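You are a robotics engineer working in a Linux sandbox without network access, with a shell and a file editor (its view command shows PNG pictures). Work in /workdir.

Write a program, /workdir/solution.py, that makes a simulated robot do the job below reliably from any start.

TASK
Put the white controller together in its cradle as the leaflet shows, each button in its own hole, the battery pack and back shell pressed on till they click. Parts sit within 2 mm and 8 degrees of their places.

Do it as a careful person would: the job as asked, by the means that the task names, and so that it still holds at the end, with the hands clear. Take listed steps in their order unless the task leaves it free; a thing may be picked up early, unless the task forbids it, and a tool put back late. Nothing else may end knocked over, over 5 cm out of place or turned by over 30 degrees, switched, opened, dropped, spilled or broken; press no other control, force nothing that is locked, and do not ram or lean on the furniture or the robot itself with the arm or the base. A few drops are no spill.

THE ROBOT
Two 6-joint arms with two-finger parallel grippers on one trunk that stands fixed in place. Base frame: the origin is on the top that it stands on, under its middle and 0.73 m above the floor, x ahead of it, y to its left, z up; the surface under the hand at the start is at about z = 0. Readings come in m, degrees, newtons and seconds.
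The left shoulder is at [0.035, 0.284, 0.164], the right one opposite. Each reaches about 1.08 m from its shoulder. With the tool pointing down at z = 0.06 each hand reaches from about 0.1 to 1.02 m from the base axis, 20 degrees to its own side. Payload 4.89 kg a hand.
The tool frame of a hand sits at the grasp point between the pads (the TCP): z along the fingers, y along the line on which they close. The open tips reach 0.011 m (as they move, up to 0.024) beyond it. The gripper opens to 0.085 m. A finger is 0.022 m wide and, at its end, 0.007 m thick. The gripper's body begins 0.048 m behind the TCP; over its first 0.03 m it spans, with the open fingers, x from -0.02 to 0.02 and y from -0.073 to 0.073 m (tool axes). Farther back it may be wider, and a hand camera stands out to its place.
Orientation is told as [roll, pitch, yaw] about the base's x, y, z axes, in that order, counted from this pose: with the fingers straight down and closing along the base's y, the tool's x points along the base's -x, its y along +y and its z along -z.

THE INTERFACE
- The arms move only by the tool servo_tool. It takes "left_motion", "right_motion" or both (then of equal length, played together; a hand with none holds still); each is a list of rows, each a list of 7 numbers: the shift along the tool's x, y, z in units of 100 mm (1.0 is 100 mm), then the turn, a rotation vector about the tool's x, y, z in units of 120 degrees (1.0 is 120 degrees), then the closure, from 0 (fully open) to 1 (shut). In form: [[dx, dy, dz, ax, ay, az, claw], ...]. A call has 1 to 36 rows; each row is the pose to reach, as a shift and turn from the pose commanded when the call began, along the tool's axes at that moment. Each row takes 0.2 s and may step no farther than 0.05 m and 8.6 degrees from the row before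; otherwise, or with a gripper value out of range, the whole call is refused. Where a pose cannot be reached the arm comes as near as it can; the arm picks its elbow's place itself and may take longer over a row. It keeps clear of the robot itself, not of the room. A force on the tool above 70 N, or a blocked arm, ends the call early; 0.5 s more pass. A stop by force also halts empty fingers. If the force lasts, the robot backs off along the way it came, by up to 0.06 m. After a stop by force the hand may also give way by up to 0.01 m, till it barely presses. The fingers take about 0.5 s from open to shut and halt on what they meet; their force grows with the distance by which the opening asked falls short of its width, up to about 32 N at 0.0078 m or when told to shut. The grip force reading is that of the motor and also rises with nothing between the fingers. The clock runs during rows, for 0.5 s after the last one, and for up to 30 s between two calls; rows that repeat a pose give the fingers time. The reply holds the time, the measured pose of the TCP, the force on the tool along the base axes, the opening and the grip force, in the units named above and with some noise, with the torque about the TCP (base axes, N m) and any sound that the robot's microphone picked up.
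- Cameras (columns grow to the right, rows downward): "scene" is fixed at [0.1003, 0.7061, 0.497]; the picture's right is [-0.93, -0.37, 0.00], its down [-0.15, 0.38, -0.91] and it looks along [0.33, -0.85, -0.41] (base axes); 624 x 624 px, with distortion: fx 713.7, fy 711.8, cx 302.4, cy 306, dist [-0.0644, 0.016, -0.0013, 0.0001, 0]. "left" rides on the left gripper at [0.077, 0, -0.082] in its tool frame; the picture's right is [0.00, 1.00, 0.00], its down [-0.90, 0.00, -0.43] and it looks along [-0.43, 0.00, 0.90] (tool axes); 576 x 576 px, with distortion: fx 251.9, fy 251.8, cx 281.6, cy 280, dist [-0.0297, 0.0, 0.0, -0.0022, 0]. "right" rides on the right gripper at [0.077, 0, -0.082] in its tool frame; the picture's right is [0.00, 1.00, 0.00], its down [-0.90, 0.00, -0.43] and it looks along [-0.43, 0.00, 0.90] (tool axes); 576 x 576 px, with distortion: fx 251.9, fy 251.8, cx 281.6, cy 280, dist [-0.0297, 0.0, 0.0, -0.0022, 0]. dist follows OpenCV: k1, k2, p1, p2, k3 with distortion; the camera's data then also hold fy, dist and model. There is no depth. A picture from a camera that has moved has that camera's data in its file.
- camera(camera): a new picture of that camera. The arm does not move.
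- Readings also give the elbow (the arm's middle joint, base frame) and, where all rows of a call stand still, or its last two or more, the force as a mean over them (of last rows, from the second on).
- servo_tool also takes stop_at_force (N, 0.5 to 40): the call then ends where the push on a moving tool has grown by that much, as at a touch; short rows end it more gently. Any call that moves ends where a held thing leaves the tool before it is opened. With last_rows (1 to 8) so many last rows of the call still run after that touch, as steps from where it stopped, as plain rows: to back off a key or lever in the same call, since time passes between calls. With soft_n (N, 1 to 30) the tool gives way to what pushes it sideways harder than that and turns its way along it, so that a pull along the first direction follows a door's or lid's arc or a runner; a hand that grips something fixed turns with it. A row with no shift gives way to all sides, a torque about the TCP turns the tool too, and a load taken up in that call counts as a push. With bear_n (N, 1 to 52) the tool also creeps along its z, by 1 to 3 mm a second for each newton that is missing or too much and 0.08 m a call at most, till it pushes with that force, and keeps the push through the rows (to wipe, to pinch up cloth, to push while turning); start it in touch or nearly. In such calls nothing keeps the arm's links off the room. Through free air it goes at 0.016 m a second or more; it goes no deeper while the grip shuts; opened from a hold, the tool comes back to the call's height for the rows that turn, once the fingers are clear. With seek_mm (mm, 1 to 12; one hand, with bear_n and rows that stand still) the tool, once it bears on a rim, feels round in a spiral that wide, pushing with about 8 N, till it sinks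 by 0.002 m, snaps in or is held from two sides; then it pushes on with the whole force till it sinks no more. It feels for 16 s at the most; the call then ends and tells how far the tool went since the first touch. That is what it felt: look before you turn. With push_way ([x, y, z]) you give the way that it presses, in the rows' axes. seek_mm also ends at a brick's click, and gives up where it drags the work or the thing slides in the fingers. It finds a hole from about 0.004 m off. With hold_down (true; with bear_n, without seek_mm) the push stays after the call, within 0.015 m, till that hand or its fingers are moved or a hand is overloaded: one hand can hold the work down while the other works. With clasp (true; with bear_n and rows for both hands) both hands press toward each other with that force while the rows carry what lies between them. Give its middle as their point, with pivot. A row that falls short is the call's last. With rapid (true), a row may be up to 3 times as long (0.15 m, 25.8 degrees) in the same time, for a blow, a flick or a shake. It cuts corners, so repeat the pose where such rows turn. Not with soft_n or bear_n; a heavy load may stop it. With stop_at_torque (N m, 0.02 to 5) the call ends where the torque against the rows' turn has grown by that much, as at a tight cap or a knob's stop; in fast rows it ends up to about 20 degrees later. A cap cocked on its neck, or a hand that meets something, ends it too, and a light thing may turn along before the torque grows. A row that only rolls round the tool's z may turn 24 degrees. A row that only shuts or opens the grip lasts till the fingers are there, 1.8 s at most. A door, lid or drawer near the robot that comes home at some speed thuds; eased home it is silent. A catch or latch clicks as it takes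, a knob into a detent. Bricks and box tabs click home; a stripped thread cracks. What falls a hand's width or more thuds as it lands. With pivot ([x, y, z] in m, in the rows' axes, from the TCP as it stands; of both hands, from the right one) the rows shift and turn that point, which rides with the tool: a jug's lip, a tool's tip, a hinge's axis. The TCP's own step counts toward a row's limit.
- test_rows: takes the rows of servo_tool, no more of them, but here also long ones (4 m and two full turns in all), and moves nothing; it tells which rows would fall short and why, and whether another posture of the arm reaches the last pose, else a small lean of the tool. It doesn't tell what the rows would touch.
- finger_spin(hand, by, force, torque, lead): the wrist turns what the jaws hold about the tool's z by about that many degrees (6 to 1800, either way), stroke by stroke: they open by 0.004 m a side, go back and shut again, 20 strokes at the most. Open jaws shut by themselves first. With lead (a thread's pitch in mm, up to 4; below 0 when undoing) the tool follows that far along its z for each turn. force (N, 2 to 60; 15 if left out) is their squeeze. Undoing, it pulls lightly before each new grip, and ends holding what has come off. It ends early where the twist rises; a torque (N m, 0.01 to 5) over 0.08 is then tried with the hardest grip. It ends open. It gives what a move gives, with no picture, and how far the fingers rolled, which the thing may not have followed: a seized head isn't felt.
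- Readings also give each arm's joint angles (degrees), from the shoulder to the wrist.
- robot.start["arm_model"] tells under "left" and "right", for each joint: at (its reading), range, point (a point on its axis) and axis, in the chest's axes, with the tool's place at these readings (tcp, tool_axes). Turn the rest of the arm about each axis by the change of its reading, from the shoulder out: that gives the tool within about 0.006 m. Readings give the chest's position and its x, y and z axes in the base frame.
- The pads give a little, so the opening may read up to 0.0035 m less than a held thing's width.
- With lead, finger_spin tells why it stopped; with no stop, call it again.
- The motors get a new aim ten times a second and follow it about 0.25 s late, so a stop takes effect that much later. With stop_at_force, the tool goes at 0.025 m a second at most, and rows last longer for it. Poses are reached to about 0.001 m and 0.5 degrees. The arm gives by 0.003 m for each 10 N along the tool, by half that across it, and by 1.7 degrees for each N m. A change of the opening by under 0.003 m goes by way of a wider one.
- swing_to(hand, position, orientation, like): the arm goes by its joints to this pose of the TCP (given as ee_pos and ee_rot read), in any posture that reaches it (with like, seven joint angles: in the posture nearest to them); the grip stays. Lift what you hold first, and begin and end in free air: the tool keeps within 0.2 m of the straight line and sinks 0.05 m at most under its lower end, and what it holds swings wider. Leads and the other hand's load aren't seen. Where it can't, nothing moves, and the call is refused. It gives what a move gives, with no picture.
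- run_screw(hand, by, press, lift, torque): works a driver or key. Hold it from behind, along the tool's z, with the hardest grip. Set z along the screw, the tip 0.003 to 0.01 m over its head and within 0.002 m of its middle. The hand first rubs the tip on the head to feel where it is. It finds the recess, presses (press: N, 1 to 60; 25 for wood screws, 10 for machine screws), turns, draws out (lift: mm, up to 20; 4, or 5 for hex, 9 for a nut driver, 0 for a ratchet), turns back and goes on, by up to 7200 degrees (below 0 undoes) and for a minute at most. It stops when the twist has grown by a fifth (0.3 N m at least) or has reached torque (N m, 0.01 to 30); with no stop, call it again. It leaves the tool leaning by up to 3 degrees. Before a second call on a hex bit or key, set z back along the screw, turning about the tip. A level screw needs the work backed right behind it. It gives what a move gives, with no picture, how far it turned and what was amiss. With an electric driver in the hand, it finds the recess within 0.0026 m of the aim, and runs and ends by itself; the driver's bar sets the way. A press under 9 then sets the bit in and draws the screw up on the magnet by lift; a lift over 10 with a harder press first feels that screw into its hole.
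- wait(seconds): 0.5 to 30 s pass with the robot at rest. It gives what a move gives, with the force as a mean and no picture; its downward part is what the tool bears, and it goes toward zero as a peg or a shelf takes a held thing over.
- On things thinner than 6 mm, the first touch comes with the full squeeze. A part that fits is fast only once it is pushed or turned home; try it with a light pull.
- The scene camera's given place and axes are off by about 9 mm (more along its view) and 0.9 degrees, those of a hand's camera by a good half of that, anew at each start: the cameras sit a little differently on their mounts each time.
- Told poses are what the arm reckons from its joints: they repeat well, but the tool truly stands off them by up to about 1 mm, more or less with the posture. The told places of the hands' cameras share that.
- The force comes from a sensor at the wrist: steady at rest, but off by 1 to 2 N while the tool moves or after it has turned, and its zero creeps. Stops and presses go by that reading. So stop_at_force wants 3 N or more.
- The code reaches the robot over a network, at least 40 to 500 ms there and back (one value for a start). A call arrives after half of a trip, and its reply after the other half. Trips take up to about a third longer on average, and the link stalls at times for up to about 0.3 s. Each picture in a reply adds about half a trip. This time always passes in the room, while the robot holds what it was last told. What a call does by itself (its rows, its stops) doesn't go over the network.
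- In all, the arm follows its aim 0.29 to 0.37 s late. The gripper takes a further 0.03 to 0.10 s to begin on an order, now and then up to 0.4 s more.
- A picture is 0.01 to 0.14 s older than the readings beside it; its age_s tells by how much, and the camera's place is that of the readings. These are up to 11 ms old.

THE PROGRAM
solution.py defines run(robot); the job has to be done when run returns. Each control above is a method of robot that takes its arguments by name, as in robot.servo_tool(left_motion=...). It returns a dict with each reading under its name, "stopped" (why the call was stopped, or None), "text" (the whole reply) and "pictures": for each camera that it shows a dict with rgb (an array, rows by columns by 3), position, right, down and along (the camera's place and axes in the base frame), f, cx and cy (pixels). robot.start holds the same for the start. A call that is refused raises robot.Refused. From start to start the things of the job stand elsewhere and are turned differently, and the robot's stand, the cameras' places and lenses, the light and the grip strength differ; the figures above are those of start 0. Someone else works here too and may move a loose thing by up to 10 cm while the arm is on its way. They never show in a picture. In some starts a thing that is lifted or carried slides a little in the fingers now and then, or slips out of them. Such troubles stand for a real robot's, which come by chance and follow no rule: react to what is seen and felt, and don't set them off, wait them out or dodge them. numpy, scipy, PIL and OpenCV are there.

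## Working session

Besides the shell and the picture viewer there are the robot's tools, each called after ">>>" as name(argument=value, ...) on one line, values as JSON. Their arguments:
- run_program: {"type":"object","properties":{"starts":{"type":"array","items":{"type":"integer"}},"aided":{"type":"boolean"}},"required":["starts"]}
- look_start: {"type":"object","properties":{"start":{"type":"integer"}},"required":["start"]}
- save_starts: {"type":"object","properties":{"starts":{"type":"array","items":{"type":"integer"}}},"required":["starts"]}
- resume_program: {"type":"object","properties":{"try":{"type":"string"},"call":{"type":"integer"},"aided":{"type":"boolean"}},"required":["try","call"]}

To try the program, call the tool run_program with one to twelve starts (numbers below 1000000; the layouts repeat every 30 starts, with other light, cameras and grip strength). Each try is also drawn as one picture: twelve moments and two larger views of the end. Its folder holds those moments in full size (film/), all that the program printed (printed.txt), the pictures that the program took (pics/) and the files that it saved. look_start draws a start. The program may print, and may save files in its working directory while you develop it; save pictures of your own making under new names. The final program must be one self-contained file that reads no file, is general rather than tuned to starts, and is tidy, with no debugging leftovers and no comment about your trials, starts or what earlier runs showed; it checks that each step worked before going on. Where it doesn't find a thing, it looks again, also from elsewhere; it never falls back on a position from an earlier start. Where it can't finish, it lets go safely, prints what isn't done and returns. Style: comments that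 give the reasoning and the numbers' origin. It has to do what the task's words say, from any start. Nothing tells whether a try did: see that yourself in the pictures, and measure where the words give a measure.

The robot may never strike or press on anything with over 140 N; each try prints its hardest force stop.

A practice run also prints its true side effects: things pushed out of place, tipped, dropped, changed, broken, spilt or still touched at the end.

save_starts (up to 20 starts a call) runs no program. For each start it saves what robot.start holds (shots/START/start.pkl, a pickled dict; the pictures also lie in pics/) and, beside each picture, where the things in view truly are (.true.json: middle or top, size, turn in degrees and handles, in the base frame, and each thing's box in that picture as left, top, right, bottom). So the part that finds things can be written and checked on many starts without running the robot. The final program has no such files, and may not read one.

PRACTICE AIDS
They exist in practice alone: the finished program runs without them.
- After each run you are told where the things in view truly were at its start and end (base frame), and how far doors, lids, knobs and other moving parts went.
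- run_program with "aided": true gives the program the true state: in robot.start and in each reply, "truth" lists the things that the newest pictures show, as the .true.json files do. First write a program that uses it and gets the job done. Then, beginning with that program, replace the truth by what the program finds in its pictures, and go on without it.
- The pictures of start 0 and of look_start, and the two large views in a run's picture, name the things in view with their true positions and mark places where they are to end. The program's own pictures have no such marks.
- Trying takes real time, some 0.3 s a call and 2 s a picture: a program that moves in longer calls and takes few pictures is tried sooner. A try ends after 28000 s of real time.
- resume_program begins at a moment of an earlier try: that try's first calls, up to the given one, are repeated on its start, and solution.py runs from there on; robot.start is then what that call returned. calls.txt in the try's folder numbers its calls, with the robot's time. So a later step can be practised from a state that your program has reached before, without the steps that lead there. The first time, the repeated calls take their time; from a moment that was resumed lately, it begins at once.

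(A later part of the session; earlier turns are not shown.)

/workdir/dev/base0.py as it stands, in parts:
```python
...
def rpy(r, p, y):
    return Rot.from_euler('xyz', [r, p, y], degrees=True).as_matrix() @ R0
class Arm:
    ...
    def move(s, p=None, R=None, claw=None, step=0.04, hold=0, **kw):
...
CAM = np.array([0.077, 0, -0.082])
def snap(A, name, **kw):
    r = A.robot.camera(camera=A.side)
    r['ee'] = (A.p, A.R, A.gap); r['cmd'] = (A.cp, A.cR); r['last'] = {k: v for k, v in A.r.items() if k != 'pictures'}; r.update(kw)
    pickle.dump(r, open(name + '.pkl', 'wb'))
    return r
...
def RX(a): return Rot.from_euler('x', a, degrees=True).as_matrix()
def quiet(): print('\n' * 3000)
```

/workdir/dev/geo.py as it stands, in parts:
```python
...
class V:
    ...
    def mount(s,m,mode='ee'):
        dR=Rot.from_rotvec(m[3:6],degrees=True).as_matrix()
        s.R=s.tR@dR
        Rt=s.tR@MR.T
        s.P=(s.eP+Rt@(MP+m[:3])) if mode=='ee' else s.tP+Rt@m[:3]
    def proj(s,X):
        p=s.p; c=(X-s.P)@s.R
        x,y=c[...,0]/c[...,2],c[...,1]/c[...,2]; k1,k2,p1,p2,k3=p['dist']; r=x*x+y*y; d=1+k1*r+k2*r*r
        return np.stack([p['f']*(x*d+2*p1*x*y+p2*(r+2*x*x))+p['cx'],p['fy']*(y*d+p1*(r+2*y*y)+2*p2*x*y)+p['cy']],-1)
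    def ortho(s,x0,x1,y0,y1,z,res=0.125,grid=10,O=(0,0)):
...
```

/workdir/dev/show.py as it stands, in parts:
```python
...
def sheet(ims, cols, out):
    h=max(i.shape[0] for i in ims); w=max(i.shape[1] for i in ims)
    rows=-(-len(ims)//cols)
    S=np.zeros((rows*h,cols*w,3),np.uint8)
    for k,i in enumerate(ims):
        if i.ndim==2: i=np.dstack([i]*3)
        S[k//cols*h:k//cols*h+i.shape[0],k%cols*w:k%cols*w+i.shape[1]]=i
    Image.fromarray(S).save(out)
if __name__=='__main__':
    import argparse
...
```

```bash
cd /workdir && cat dev/base0.py > solution.py; cat >> solution.py <<'EOF'
def run(robot):
    L, R = Arm(robot, 'left'), Arm(robot, 'right')
    R.move([0.35, -0.4, 0.35], rpy(0,0,0))
    L.move([0.42, 0.42, 0.35], rpy(0,0,0))
    for i, (p, yaw) in enumerate([([0.2,-0.1,0.2],150), ([0.14,-0.08,0.14],120), ([0.2,0.0,0.12],180), ([0.17,0.05,0.2],200)]):
        if i == 0: R.move([0.3, -0.2, 0.25], rpy(0,0,90))
        R.move(p, rpy(0,0,yaw)); snap(R, 'post%d' % i)
    R.move([0.3, -0.2, 0.25], rpy(0,0,90)); R.move([0.36, -0.25, 0.25], rpy(0,0,0))
    P = np.array([0.36, 0.0, 0.22])
    Ro = RX(60) @ rpy(0, 0, -90)
    R.move([0.36, -0.2, 0.2], Ro)
    for i, (yaw, c) in enumerate([(0, 1), (-90, 1), (90, 1), (90, .8), (90, .6), (90, .3), (90, 0)]):
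        L.move([0.36, -0.06, 0.22], rpy(0, 0, yaw - 1), claw=c, hold=3); snap(R, 'grip%d' % i, other=(L.p, L.R, L.gap))
    def show(name, depth, dist, views):
        L.move([L.cp[0], L.cp[1], 0.12]); snap(L, name + '_own')
        for i, (roll, yaw) in enumerate(views):
            Rh = RX(roll) @ rpy(0, 0, yaw)
            L.move(P - Rh[:, 2] * depth, Rh)
            if i == 0:
                R.move([0.36, -0.25, 0.25], Ro)
                R.move(P - Ro @ np.array([-0.17, 0, 0.985]) * dist - Ro @ CAM, Ro, hold=1)
            snap(R, '%s_%d' % (name, i), other=(L.p, L.R, L.gap))
        R.move([0.36, -0.25, 0.25], Ro); R.move([0.4, -0.55, 0.35], rpy(0,0,-90))
    def item(name, x, y, tip, yaw, opening, depth, dist, views):
        Rg = rpy(0, 0, yaw)
        L.move([x, y, 0.12], Rg, claw=1 - opening / 85); L.move([x, y, tip + 0.0235], step=0.02); snap(L, name + '_pre')
        L.move(claw=1); print('GRIP', name, L.gap, L.r['left_gripper_force'])
        show(name, depth, dist, views)
        L.move([x, y, 0.12], Rg); L.move([x, y, tip + 0.0238], step=0.02); L.move(claw=1 - opening / 85); L.move([x, y, 0.12])
    R.move([0.4, -0.55, 0.35], rpy(0,0,-90))
    item('key', 0.307, 0.042, 0.021, -72, 20, 0.024, 0.06, [(-30, 90), (-30, 45), (-30, 0), (-65, 0), (-65, -90), (-30, -90), (-30, -160)])
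    item('batt', 0.219, -0.211, 0.019, 0, 45, 0.024, 0.07, [(-30, 90), (-30, 0), (-65, 0), (-65, -90), (-30, -90), (-30, -160)])
    item('pcb', 0.468, -0.115, 0.028, 0, 30, 0.024, 0.10, [(-30, 80), (-30, 0), (-65, 0), (-65, -90), (-30, -90), (0, -90)])
    item('back', 0.433, -0.328, 0.031, -47, 55, 0.028, 0.14, [(-30, 80), (-30, 0), (-65, 0), (-68, 80), (-68, -90), (-68, -160)])
    quiet()
EOF
```

```text
(no output)
```

>>> run_program(starts=[9], aided=true)

```text
start 9: the program ran to its end; ended at 234 s after 135 calls; force stops 0; side effects: none; picture: runs/005_start9/film.png
truly, at the start (base frame, m): orange button middle [0.401, -0.019, 0.023], turned -103.0 degrees; teal button middle [0.331, 0.124, 0.023], turned 77.0 degrees; pink button middle [0.243, 0.202, 0.023], turned -179.0 degrees; thumb stick middle [0.226, 0.144, 0.028], turned 35.0 degrees; thumb stick middle [0.505, -0.034, 0.014], turned -10.0 degrees; cross pad middle [0.461, 0.076, 0.023], turned -32.0 degrees; rumble motor middle [0.384, 0.14, 0.023], turned -94.0 degrees; rumble motor middle [0.459, 0.173, 0.023], turned -180.0 degrees; shoulder key middle [0.307, 0.042, 0.02], turned -72.0 degrees; shoulder key middle [0.304, -0.412, 0.02], turned 77.0 degrees; circuit board middle [0.447, -0.115, 0.029], turned -90.0 degrees; battery pack middle [0.219, -0.211, 0.019], turned 0.0 degrees; back shell middle [0.421, -0.34, 0.026], turned -47.0 degrees; controller leaflet middle [0.63, -0.115, 0.133], turned -90.0 degrees; front shell middle [0.316, -0.115, 0.041], turned -90.0 degrees; green work board middle [0.355, -0.115, 0.019], turned -90.0 degrees
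truly, at the end (base frame, m): orange button middle [0.401, -0.019, 0.023], turned -103.0 degrees; teal button middle [0.331, 0.124, 0.023], turned 77.0 degrees; purple button middle [0.206, -0.133, 0.009], turned 29.0 degrees; pink button middle [0.243, 0.202, 0.023], turned -179.0 degrees; thumb stick middle [0.226, 0.144, 0.028], turned 35.0 degrees; thumb stick middle [0.505, -0.034, 0.014], turned -10.0 degrees; cross pad middle [0.461, 0.076, 0.023], turned -32.0 degrees; rumble motor middle [0.384, 0.14, 0.023], turned -94.0 degrees; rumble motor middle [0.459, 0.173, 0.023], turned -180.0 degrees; shoulder key middle [0.306, 0.042, 0.02], turned -72.0 degrees; shoulder key middle [0.304, -0.412, 0.02], turned 77.0 degrees; circuit board middle [0.447, -0.115, 0.029], turned -90.0 degrees; battery pack middle [0.219, -0.211, 0.019], turned 0.0 degrees; back shell middle [0.422, -0.335, 0.026], turned -47.0 degrees; green work board middle [0.355, -0.115, 0.019], turned -90.0 degrees; front shell middle [0.317, -0.115, 0.041], turned -90.0 degrees
```

```bash
cd /workdir; grep -E '^!!|GRIP' runs/005_start9/printed.txt | cut -c1-250; cd runs/005_start9;  python3 ../../dev/show.py ../../v/a.png key_[0-9].pkl batt_[0-9].pkl key_own.pkl batt_own.pkl -c 5 -s 1.2 -b 140 70 430 380;  python3 ../../dev/show.py ../../v/b.png pcb_[0-9].pkl back_[0-9].pkl -c 4 -s 0.9 -b 30 30 550 400
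```

```text
GRIP key 0.0089 26.6
!! ['time_s: 105.0', 'left hand out of reach, approached as far as the arm can: row 9 (row 9: the arm would meet the other arm; short by 0.022 m and 6.0 degrees)', "left joints allow a turn about the tool's z of: [0.0, -10.0]"]
!! ['time_s: 106.0', 'left hand out of reach, approached as far as the arm can: row 1 (row 1: the arm would meet the other arm; short by 0.014 m and 0.0 degrees)', "left joints allow a turn about the tool's z of: [0.0, -10.0]"]
GRIP batt 0.0 21.9
!! ['time_s: 142.1', 'left hand out of reach, approached as far as the arm can: row 20 (row 20: the arm would meet the other arm; short by 0.012 m and 7.0 degrees)', "left joints allow a turn about the tool's z of: [0.0, -20.0]"]
!! ['time_s: 143.1', 'left hand out of reach, approached as far as the arm can: row 1 (row 1: the arm would meet the other arm; short by 0.018 m and 0.0 degrees)', "left joints allow a turn about the tool's z of: [0.0, -20.0]"]
!! ['time_s: 145.6', 'left hand out of reach, approached as far as the arm can: row 1 (row 1: the arm would meet the other arm; short by 0.026 m and 0.0 degrees)', "left joints allow a turn about the tool's z of: [0.0, -20.0]", 'the right upper arm l
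!! ['time_s: 147.8', "left joints allow a turn about the tool's z of: [210.0, -130.0]", 'the right upper arm leant on something, up to 5 N']
GRIP pcb 0.0139 26.3
GRIP back 0.0401 26.5
```

View /workdir/v/a.png

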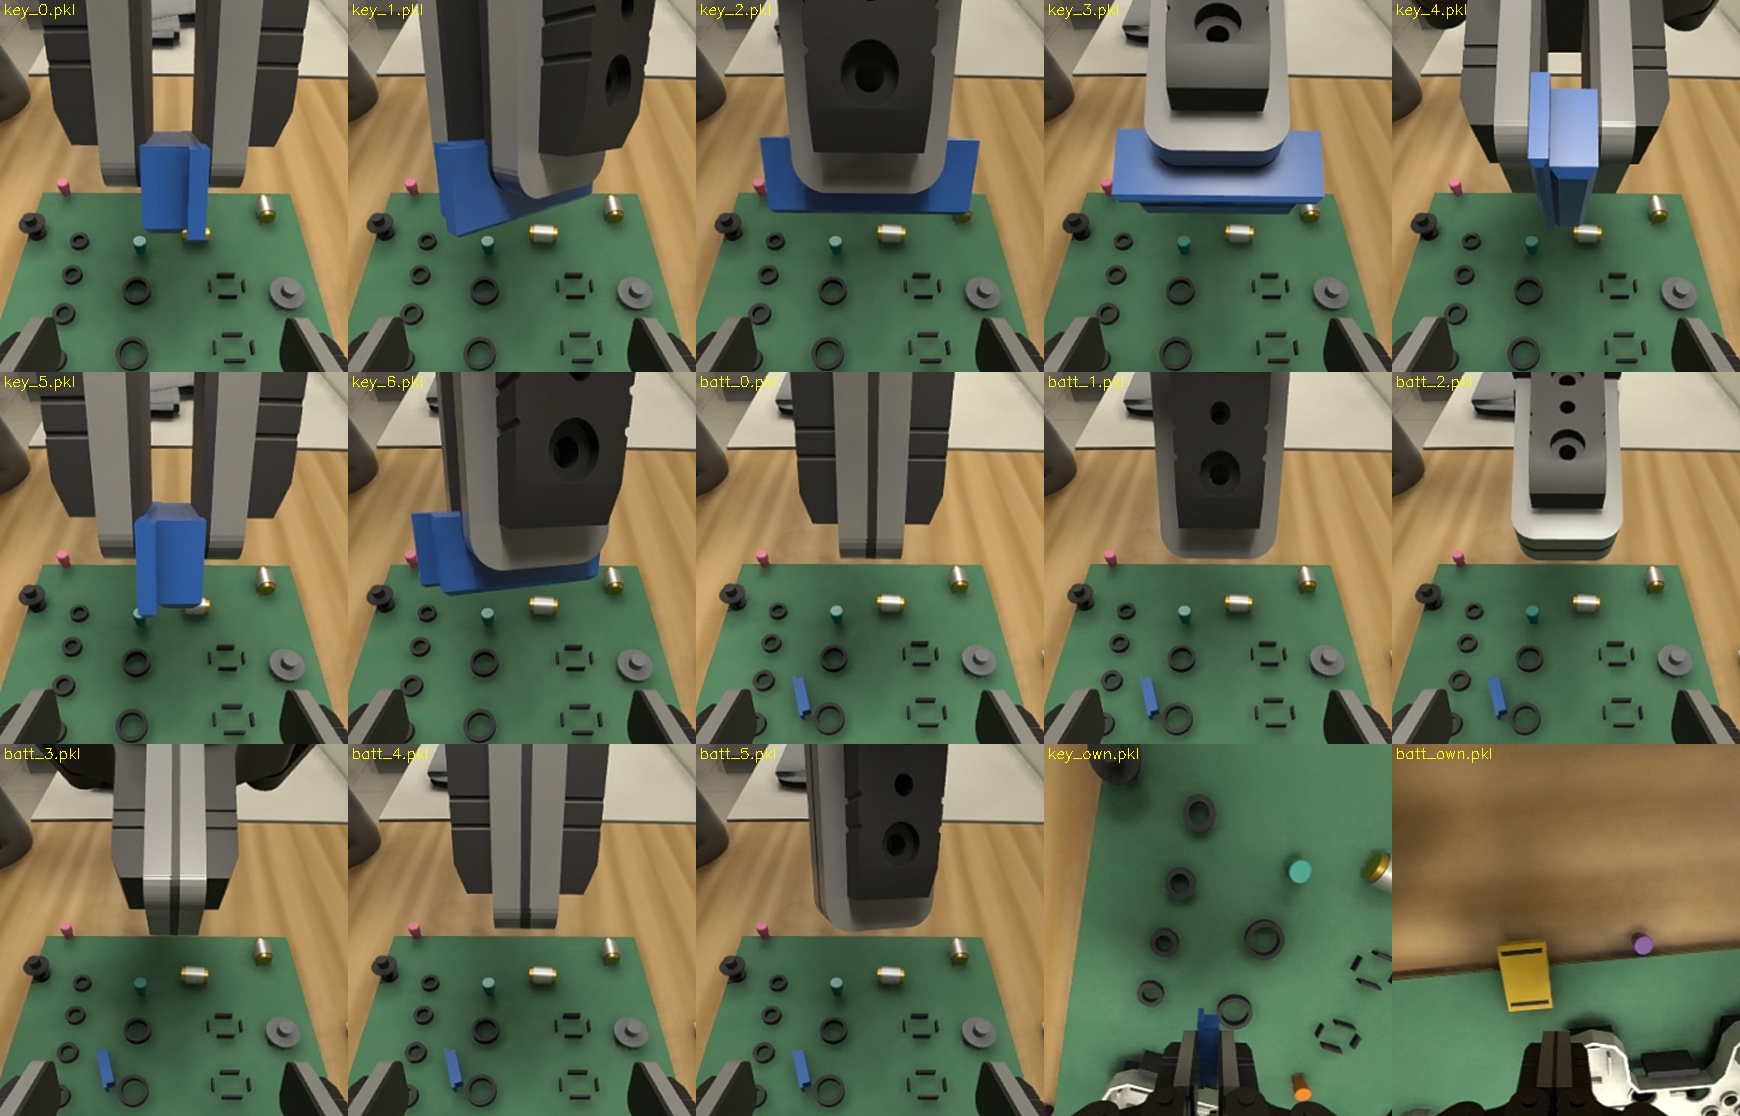

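View /workdir/v/b.png

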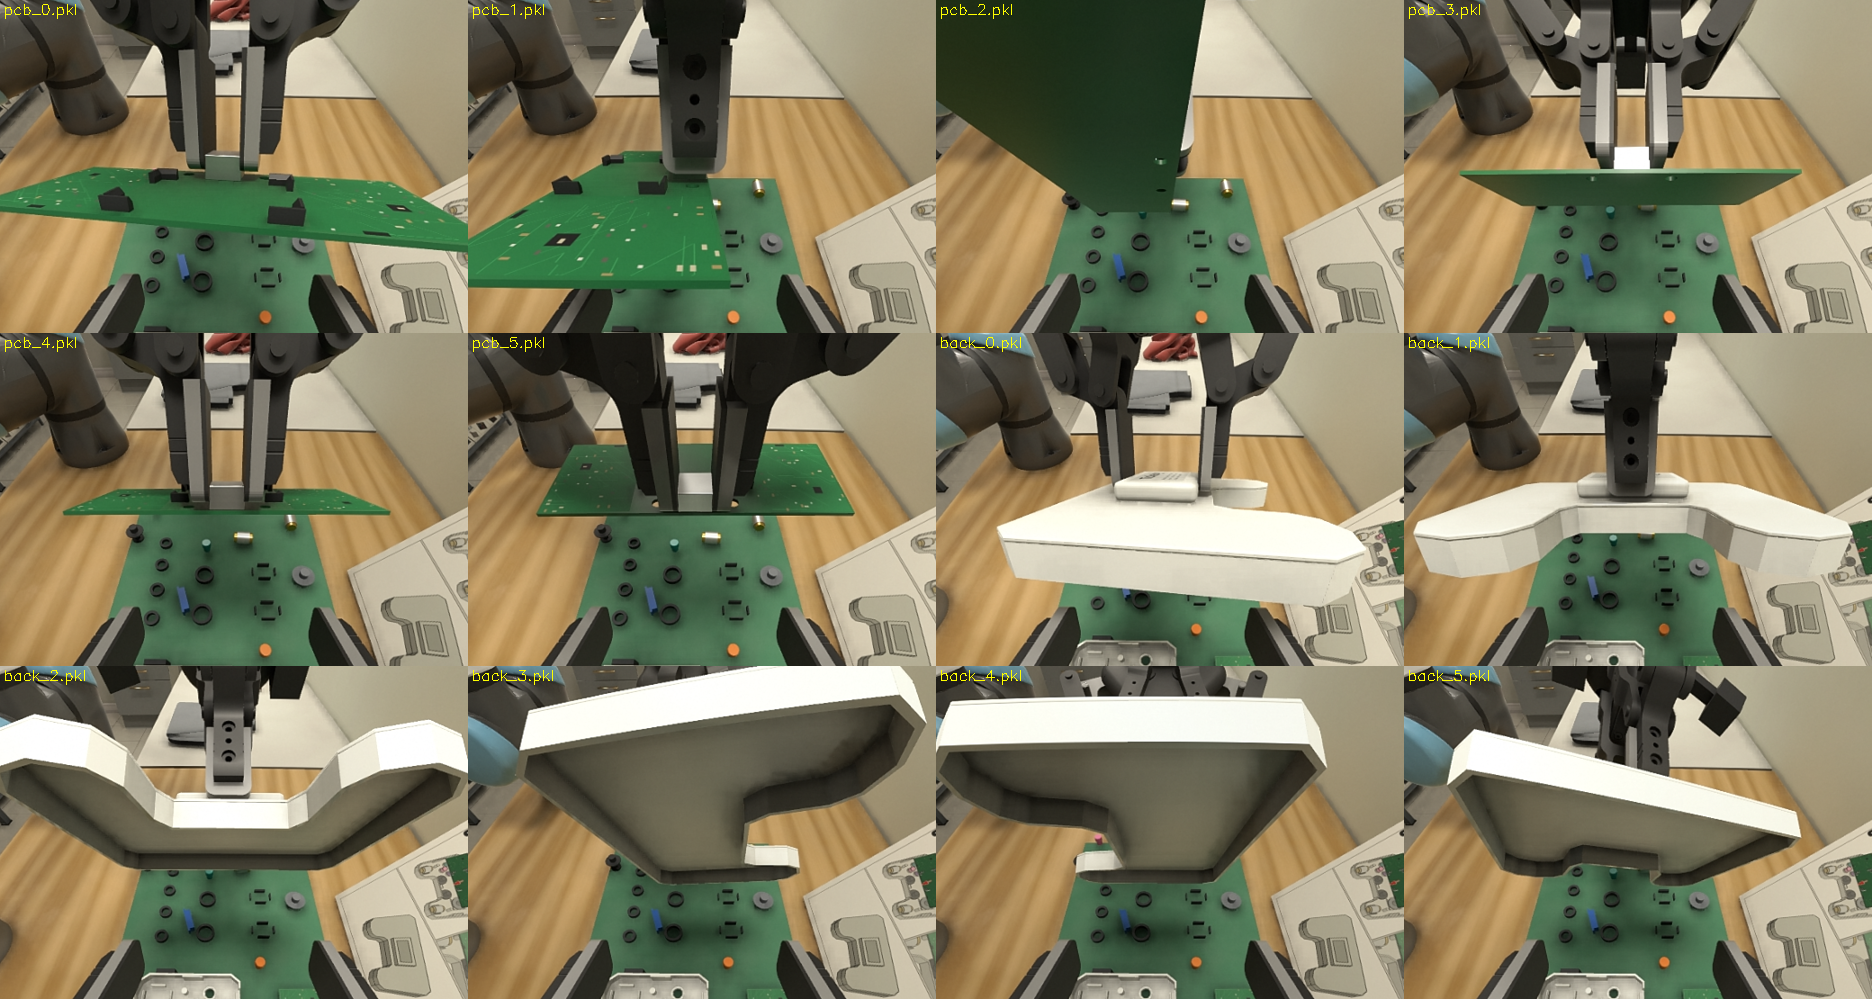

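```bash
cd /workdir/runs/005_start9;  python3 ../../dev/show.py ../../v/a.png post[0-3].pkl -c 4 -s 0.8 ; cd /workdir/dev; cat > prof.py <<'EOF'
from geo import *
M={'left':np.array([0.483,2.675,-6.031,0.456,-0.106,-0.232]),'right':np.array([0.842,0.411,3.587,-0.079,-0.175,-0.232])}
def load(f):
    v=V(f); v.mount(M[v.side]); return v
def plane(v,O,ex,ez,x0,x1,z0,z1,res,grid,gam=1):
    X,Z=np.meshgrid(np.arange(x0,x1,res),np.arange(z0,z1,res)); m=v.proj(O+X[...,None]*ex+Z[...,None]*ez).astype(np.float32)
    im=cv2.remap(v.rgb,m[...,0],m[...,1],cv2.INTER_CUBIC); im=(255*(im/255.)**gam).astype(np.uint8); o=im.copy()
    for x in np.arange(np.ceil(x0/grid)*grid,x1,grid):
        c=int(round((x-x0)/res)); cv2.line(o,(c,0),(c,9999),(255,0,0),1); [cv2.putText(q,'%g'%x,(c+1,12),0,.4,(255,255,0),1) for q in (o,im)]
    for z in np.arange(np.ceil(z0/grid)*grid,z1,grid):
        r=int(round((z-z0)/res)); cv2.line(o,(0,r),(9999,r),(255,0,0),1); [cv2.putText(q,'%g'%z,(0,r-1),0,.4,(255,255,0),1) for q in (o,im)]
    return cv2.addWeighted(im,.65,o,.35,0)
def held(f,ax,*a,off=0,**k):
    v=load(f); p,R,g=v.r['other']; return plane(v,p*1000+R[:,1-ax]*off,R[:,ax],R[:,2],*a,**k)
if __name__=='__main__':
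    d='../runs/005_start9/'
    sheet([held(d+'grip0.pkl',0,-80,130,-160,30,.35,10,gam=.6),held(d+'grip2.pkl',1,-105,105,-160,30,.35,10,gam=.6),held(d+'grip1.pkl',1,-105,105,-160,30,.35,10,gam=.6,off=80),held(d+'grip4.pkl',1,-105,105,-160,30,.35,10,gam=.6),held(d+'grip5.pkl',1,-105,105,-160,30,.35,10,gam=.6),held(d+'grip6.pkl',1,-105,105,-160,30,.35,10,gam=.6)],3,'../v/b.png')
EOF
python3 prof.py
```

```text
(no output)
```

View /workdir/v/a.png

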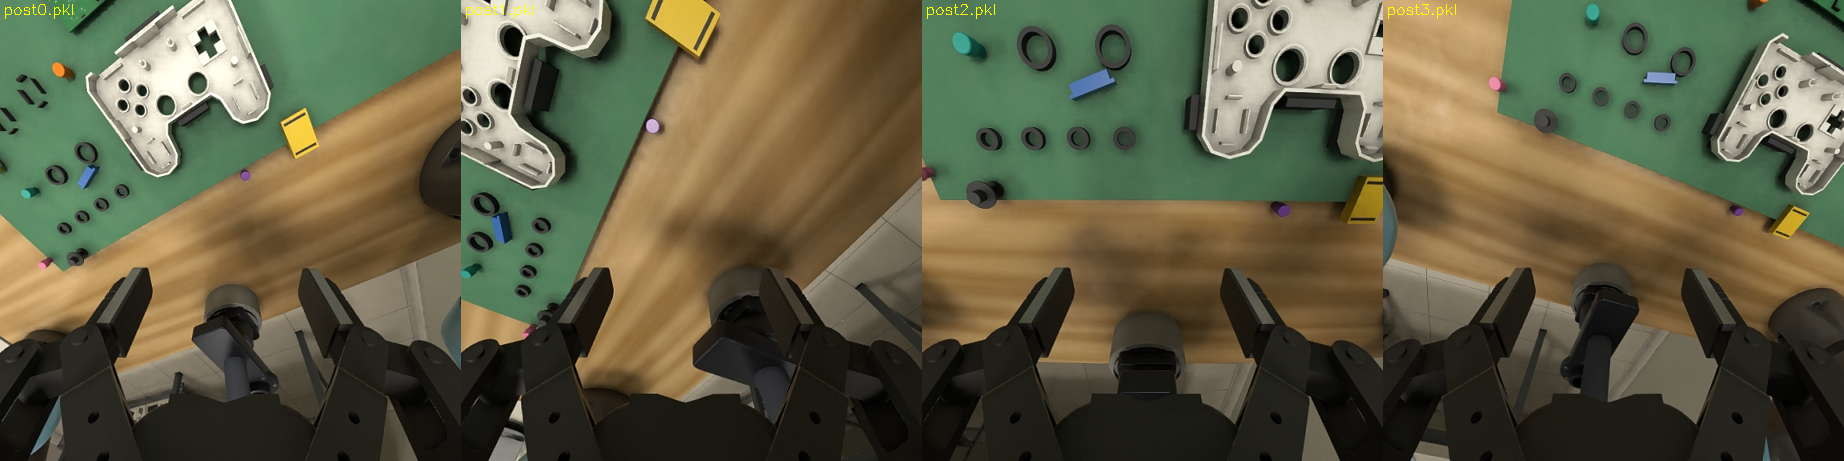

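View /workdir/v/b.png

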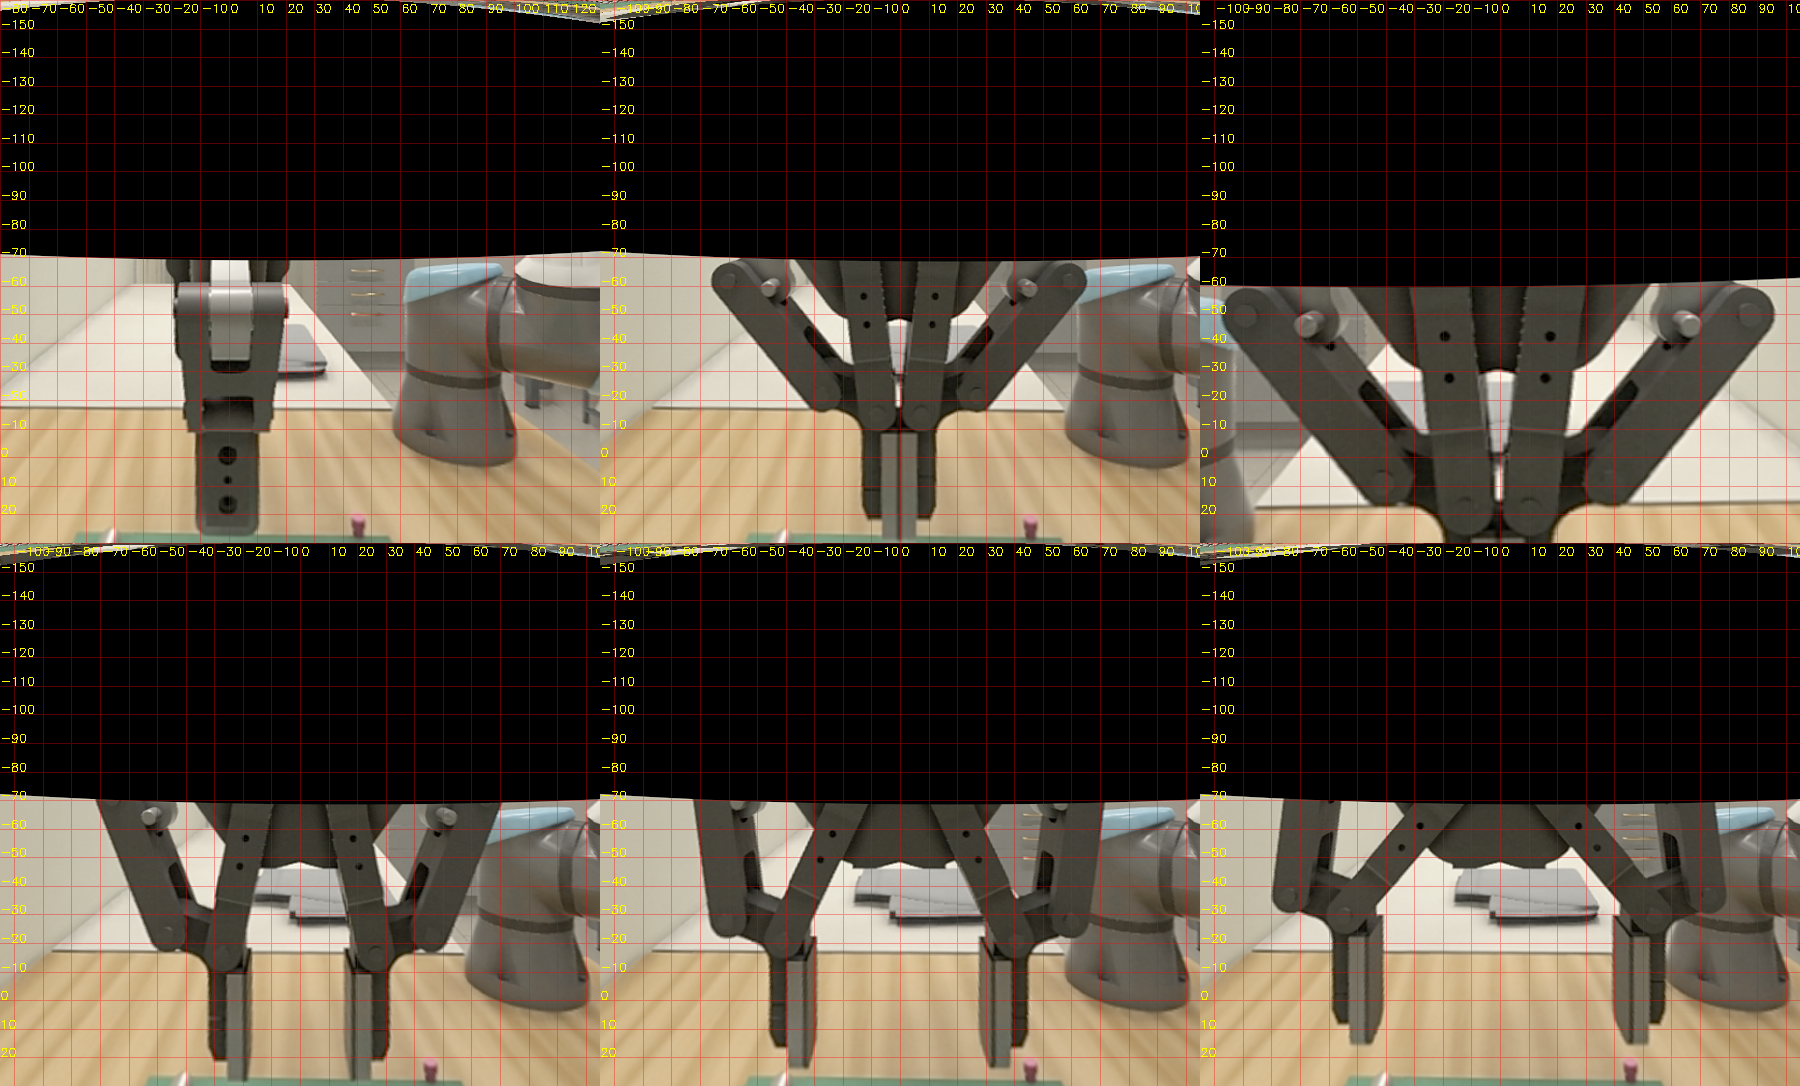

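```bash
cd /workdir/dev; python3 -c "
from prof import *
d='../runs/004_start9/'; e='../runs/005_start9/'
a=(-17,17,13,49,.056,2)
sheet([held(d+'button_0.pkl',1,*a),held(d+'stick_0.pkl',1,*a,gam=.5),held(d+'stick_3.pkl',0,*a,gam=.5),held(d+'cross_0.pkl',1,*a),held(d+'button_3.pkl',0,*a),held(d+'motor_4.pkl',0,-17,17,5,41,.056,2)],3,'../v/a.png')
"; cd ../runs/005_start9; python3 ../../dev/show.py ../../v/b.png key_0.pkl key_4.pkl key_6.pkl key_3.pkl ../004_start9/cross_5.pkl pcb_0.pkl -c 3 -s 3.2 -b 185 110 385 290
```

```text
(no output)
```

View /workdir/v/a.png

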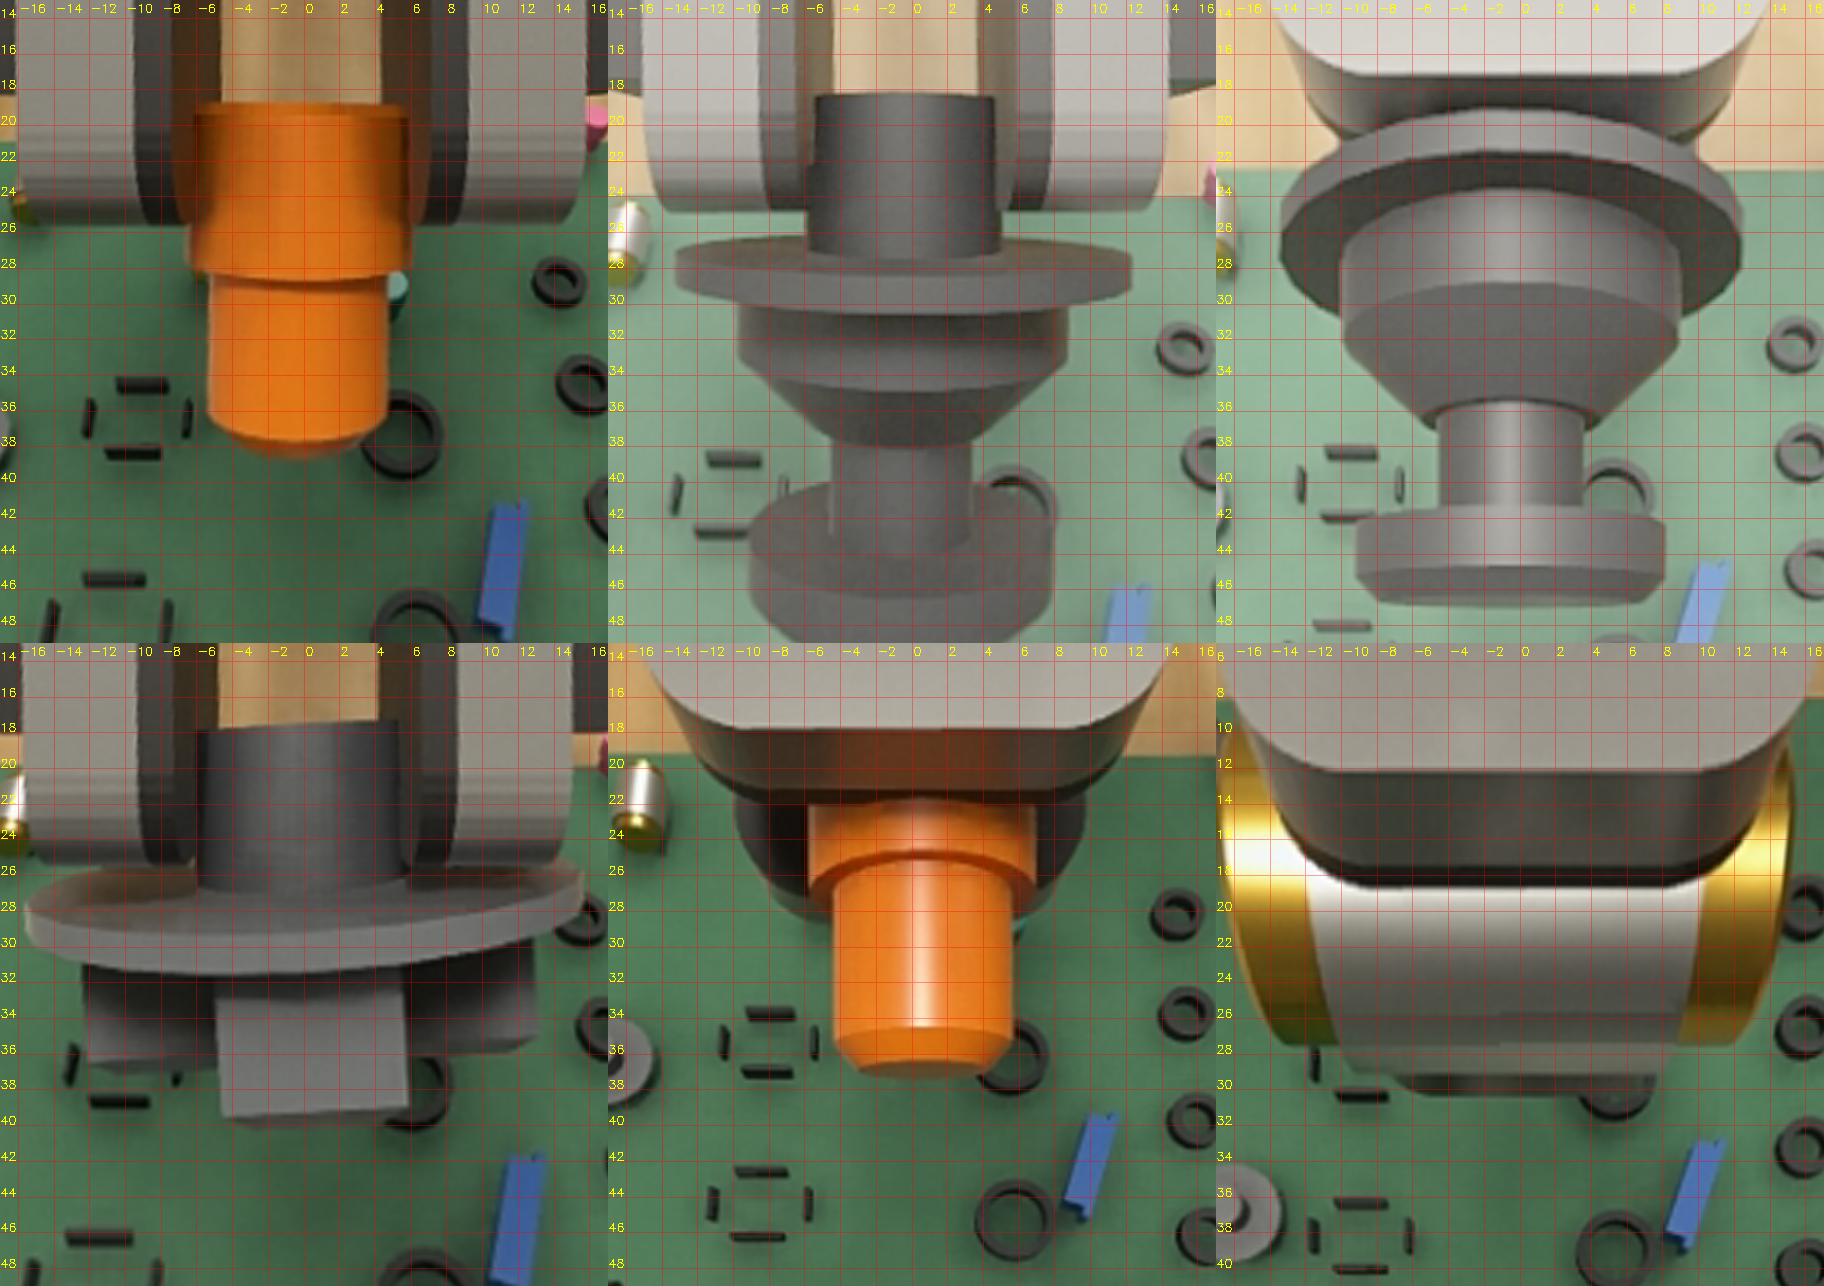

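View /workdir/v/b.png

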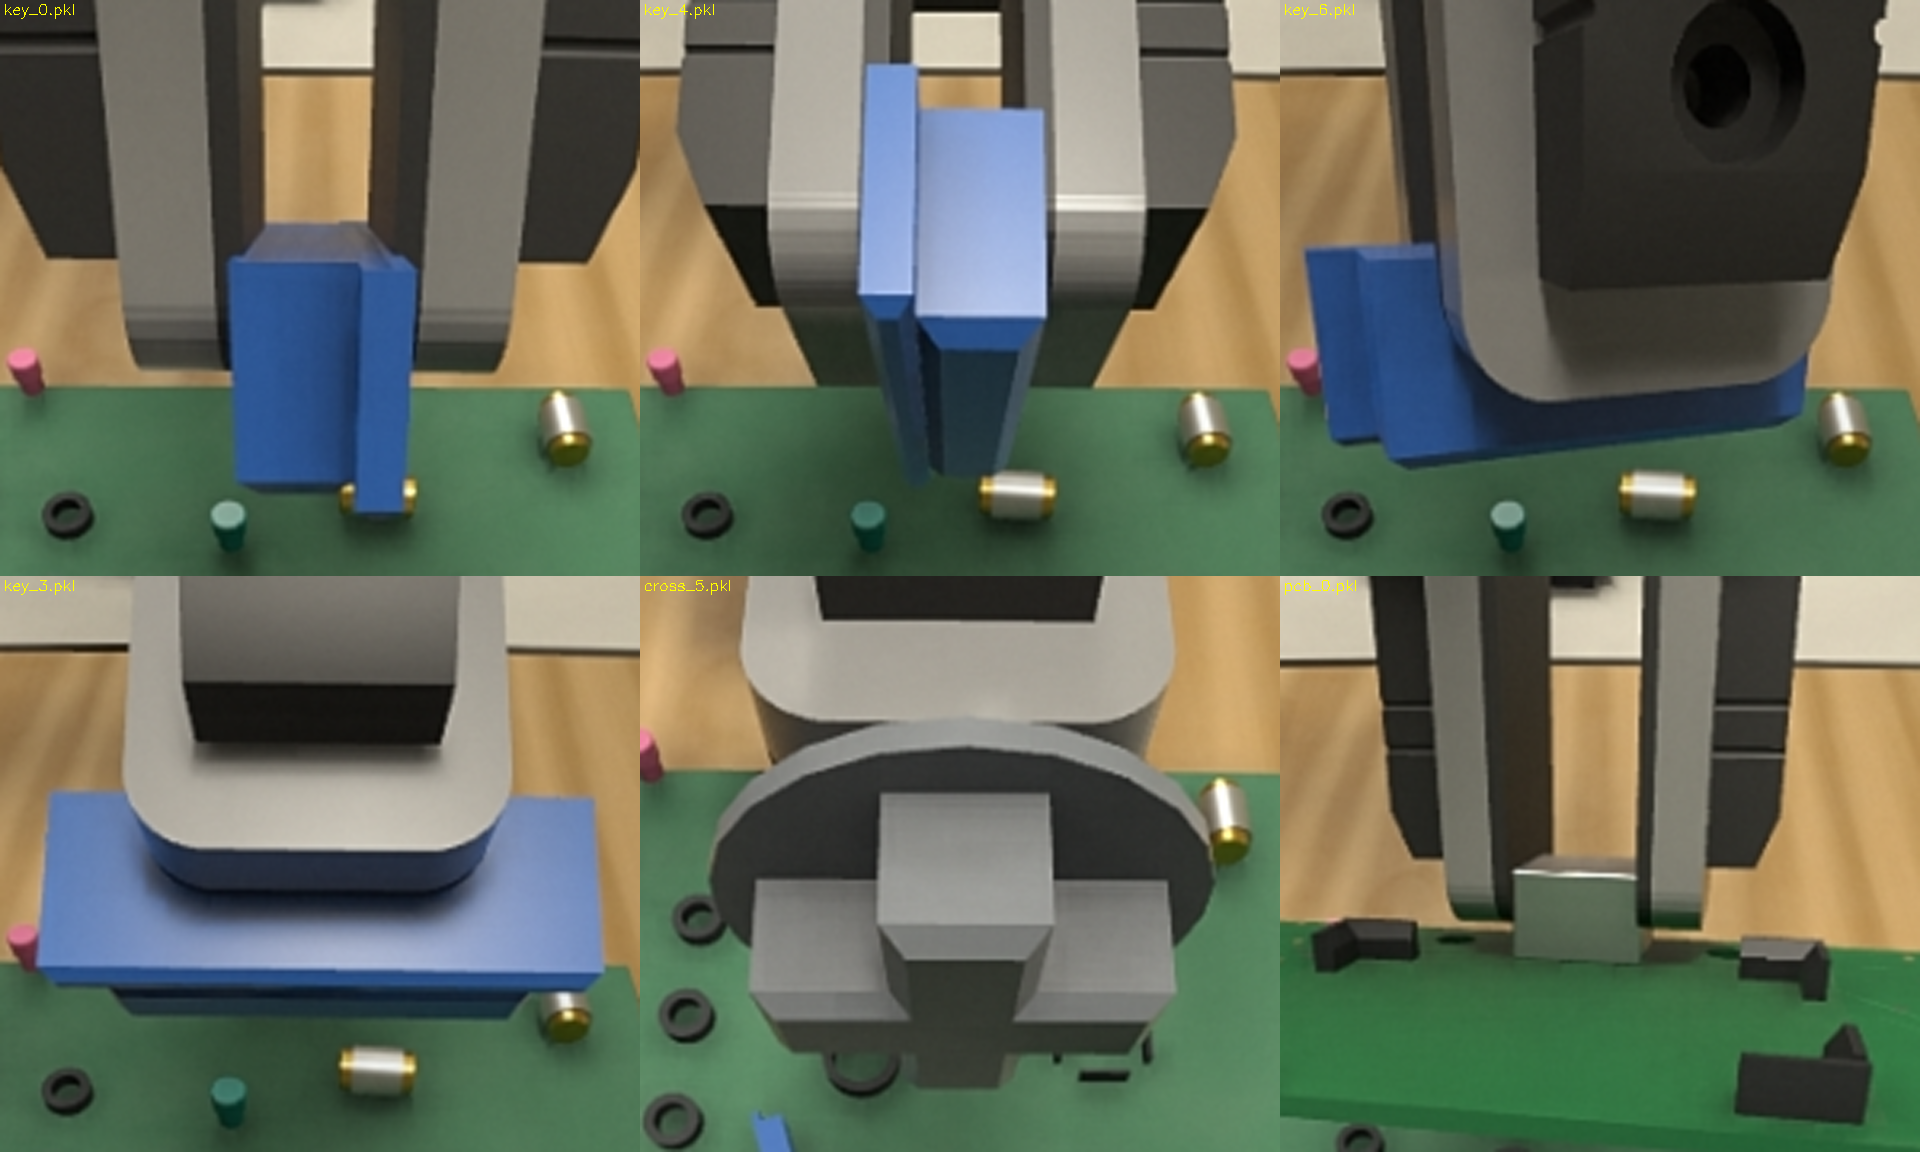

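```bash
cd /workdir/dev; python3 -c "
from prof import *
import json
class S(V):
    def __init__(s,i,c='scene'):
        d=pickle.load(open(f'../shots/{i}/start.pkl','rb')); s.d=d; s.p=p=d['pictures'][c]; s.rgb=p['rgb']; s.R=np.array([p['right'],p['down'],p['along']]).T; s.P=p['position']*1000
ex,ey,ez=np.eye(3)
ims=[plane(S(i),np.array([0,10,0]),ex,-ez,-250,150,-560,40,.9,50,.6) for i in (10,6)]
v=load('../runs/005_start9/post1.pkl'); ims.append(plane(v,np.array([0,-20,0]),ex,-ez,-50,150,-260,40,.45,20,.6))
v=load('../runs/005_start9/post3.pkl'); ims.append(plane(v,np.array([0,20,0]),ex,-ez,-50,150,-260,40,.45,20,.6))
for i,sd in ((0,'left'),(9,'left'),(6,'left')):
    v=S(i); ims.append(plane(v,np.array(v.d[sd+'_ee_pos'])*1000,-ex,-ez,-60,140,-260,40,.45,20,.6))
v=S(11); ims.append(plane(v,np.array(v.d['right_ee_pos'])*1000-ex*90,ey,-ez,-100,100,-260,40,.45,20,.6))
sheet(ims,4,'../v/a.png')
v=load('../runs/003_start9/right_00.pkl'); a=v.ortho(-150,150,-330,330,18,.4,20,O=(355,-115))
v=load('../runs/005_start9/post2.pkl'); b=v.ortho(-110,60,60,290,19,.27,10,O=(355,-115))
v=load('../runs/003_start9/right_15.pkl'); c=v.ortho(55,130,-75,75,25,.18,10,O=(355,-115))
S_=np.zeros((1390,1700,3),np.uint8); S_[:a.shape[0],:a.shape[1]]=a; S_[755:755+b.shape[0],:b.shape[1]]=b;  S_[755:755+c.shape[0],860:860+c.shape[1]]=c; sheet([S_],1,'../v/b.png')
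"
```

```text
(no output)
```

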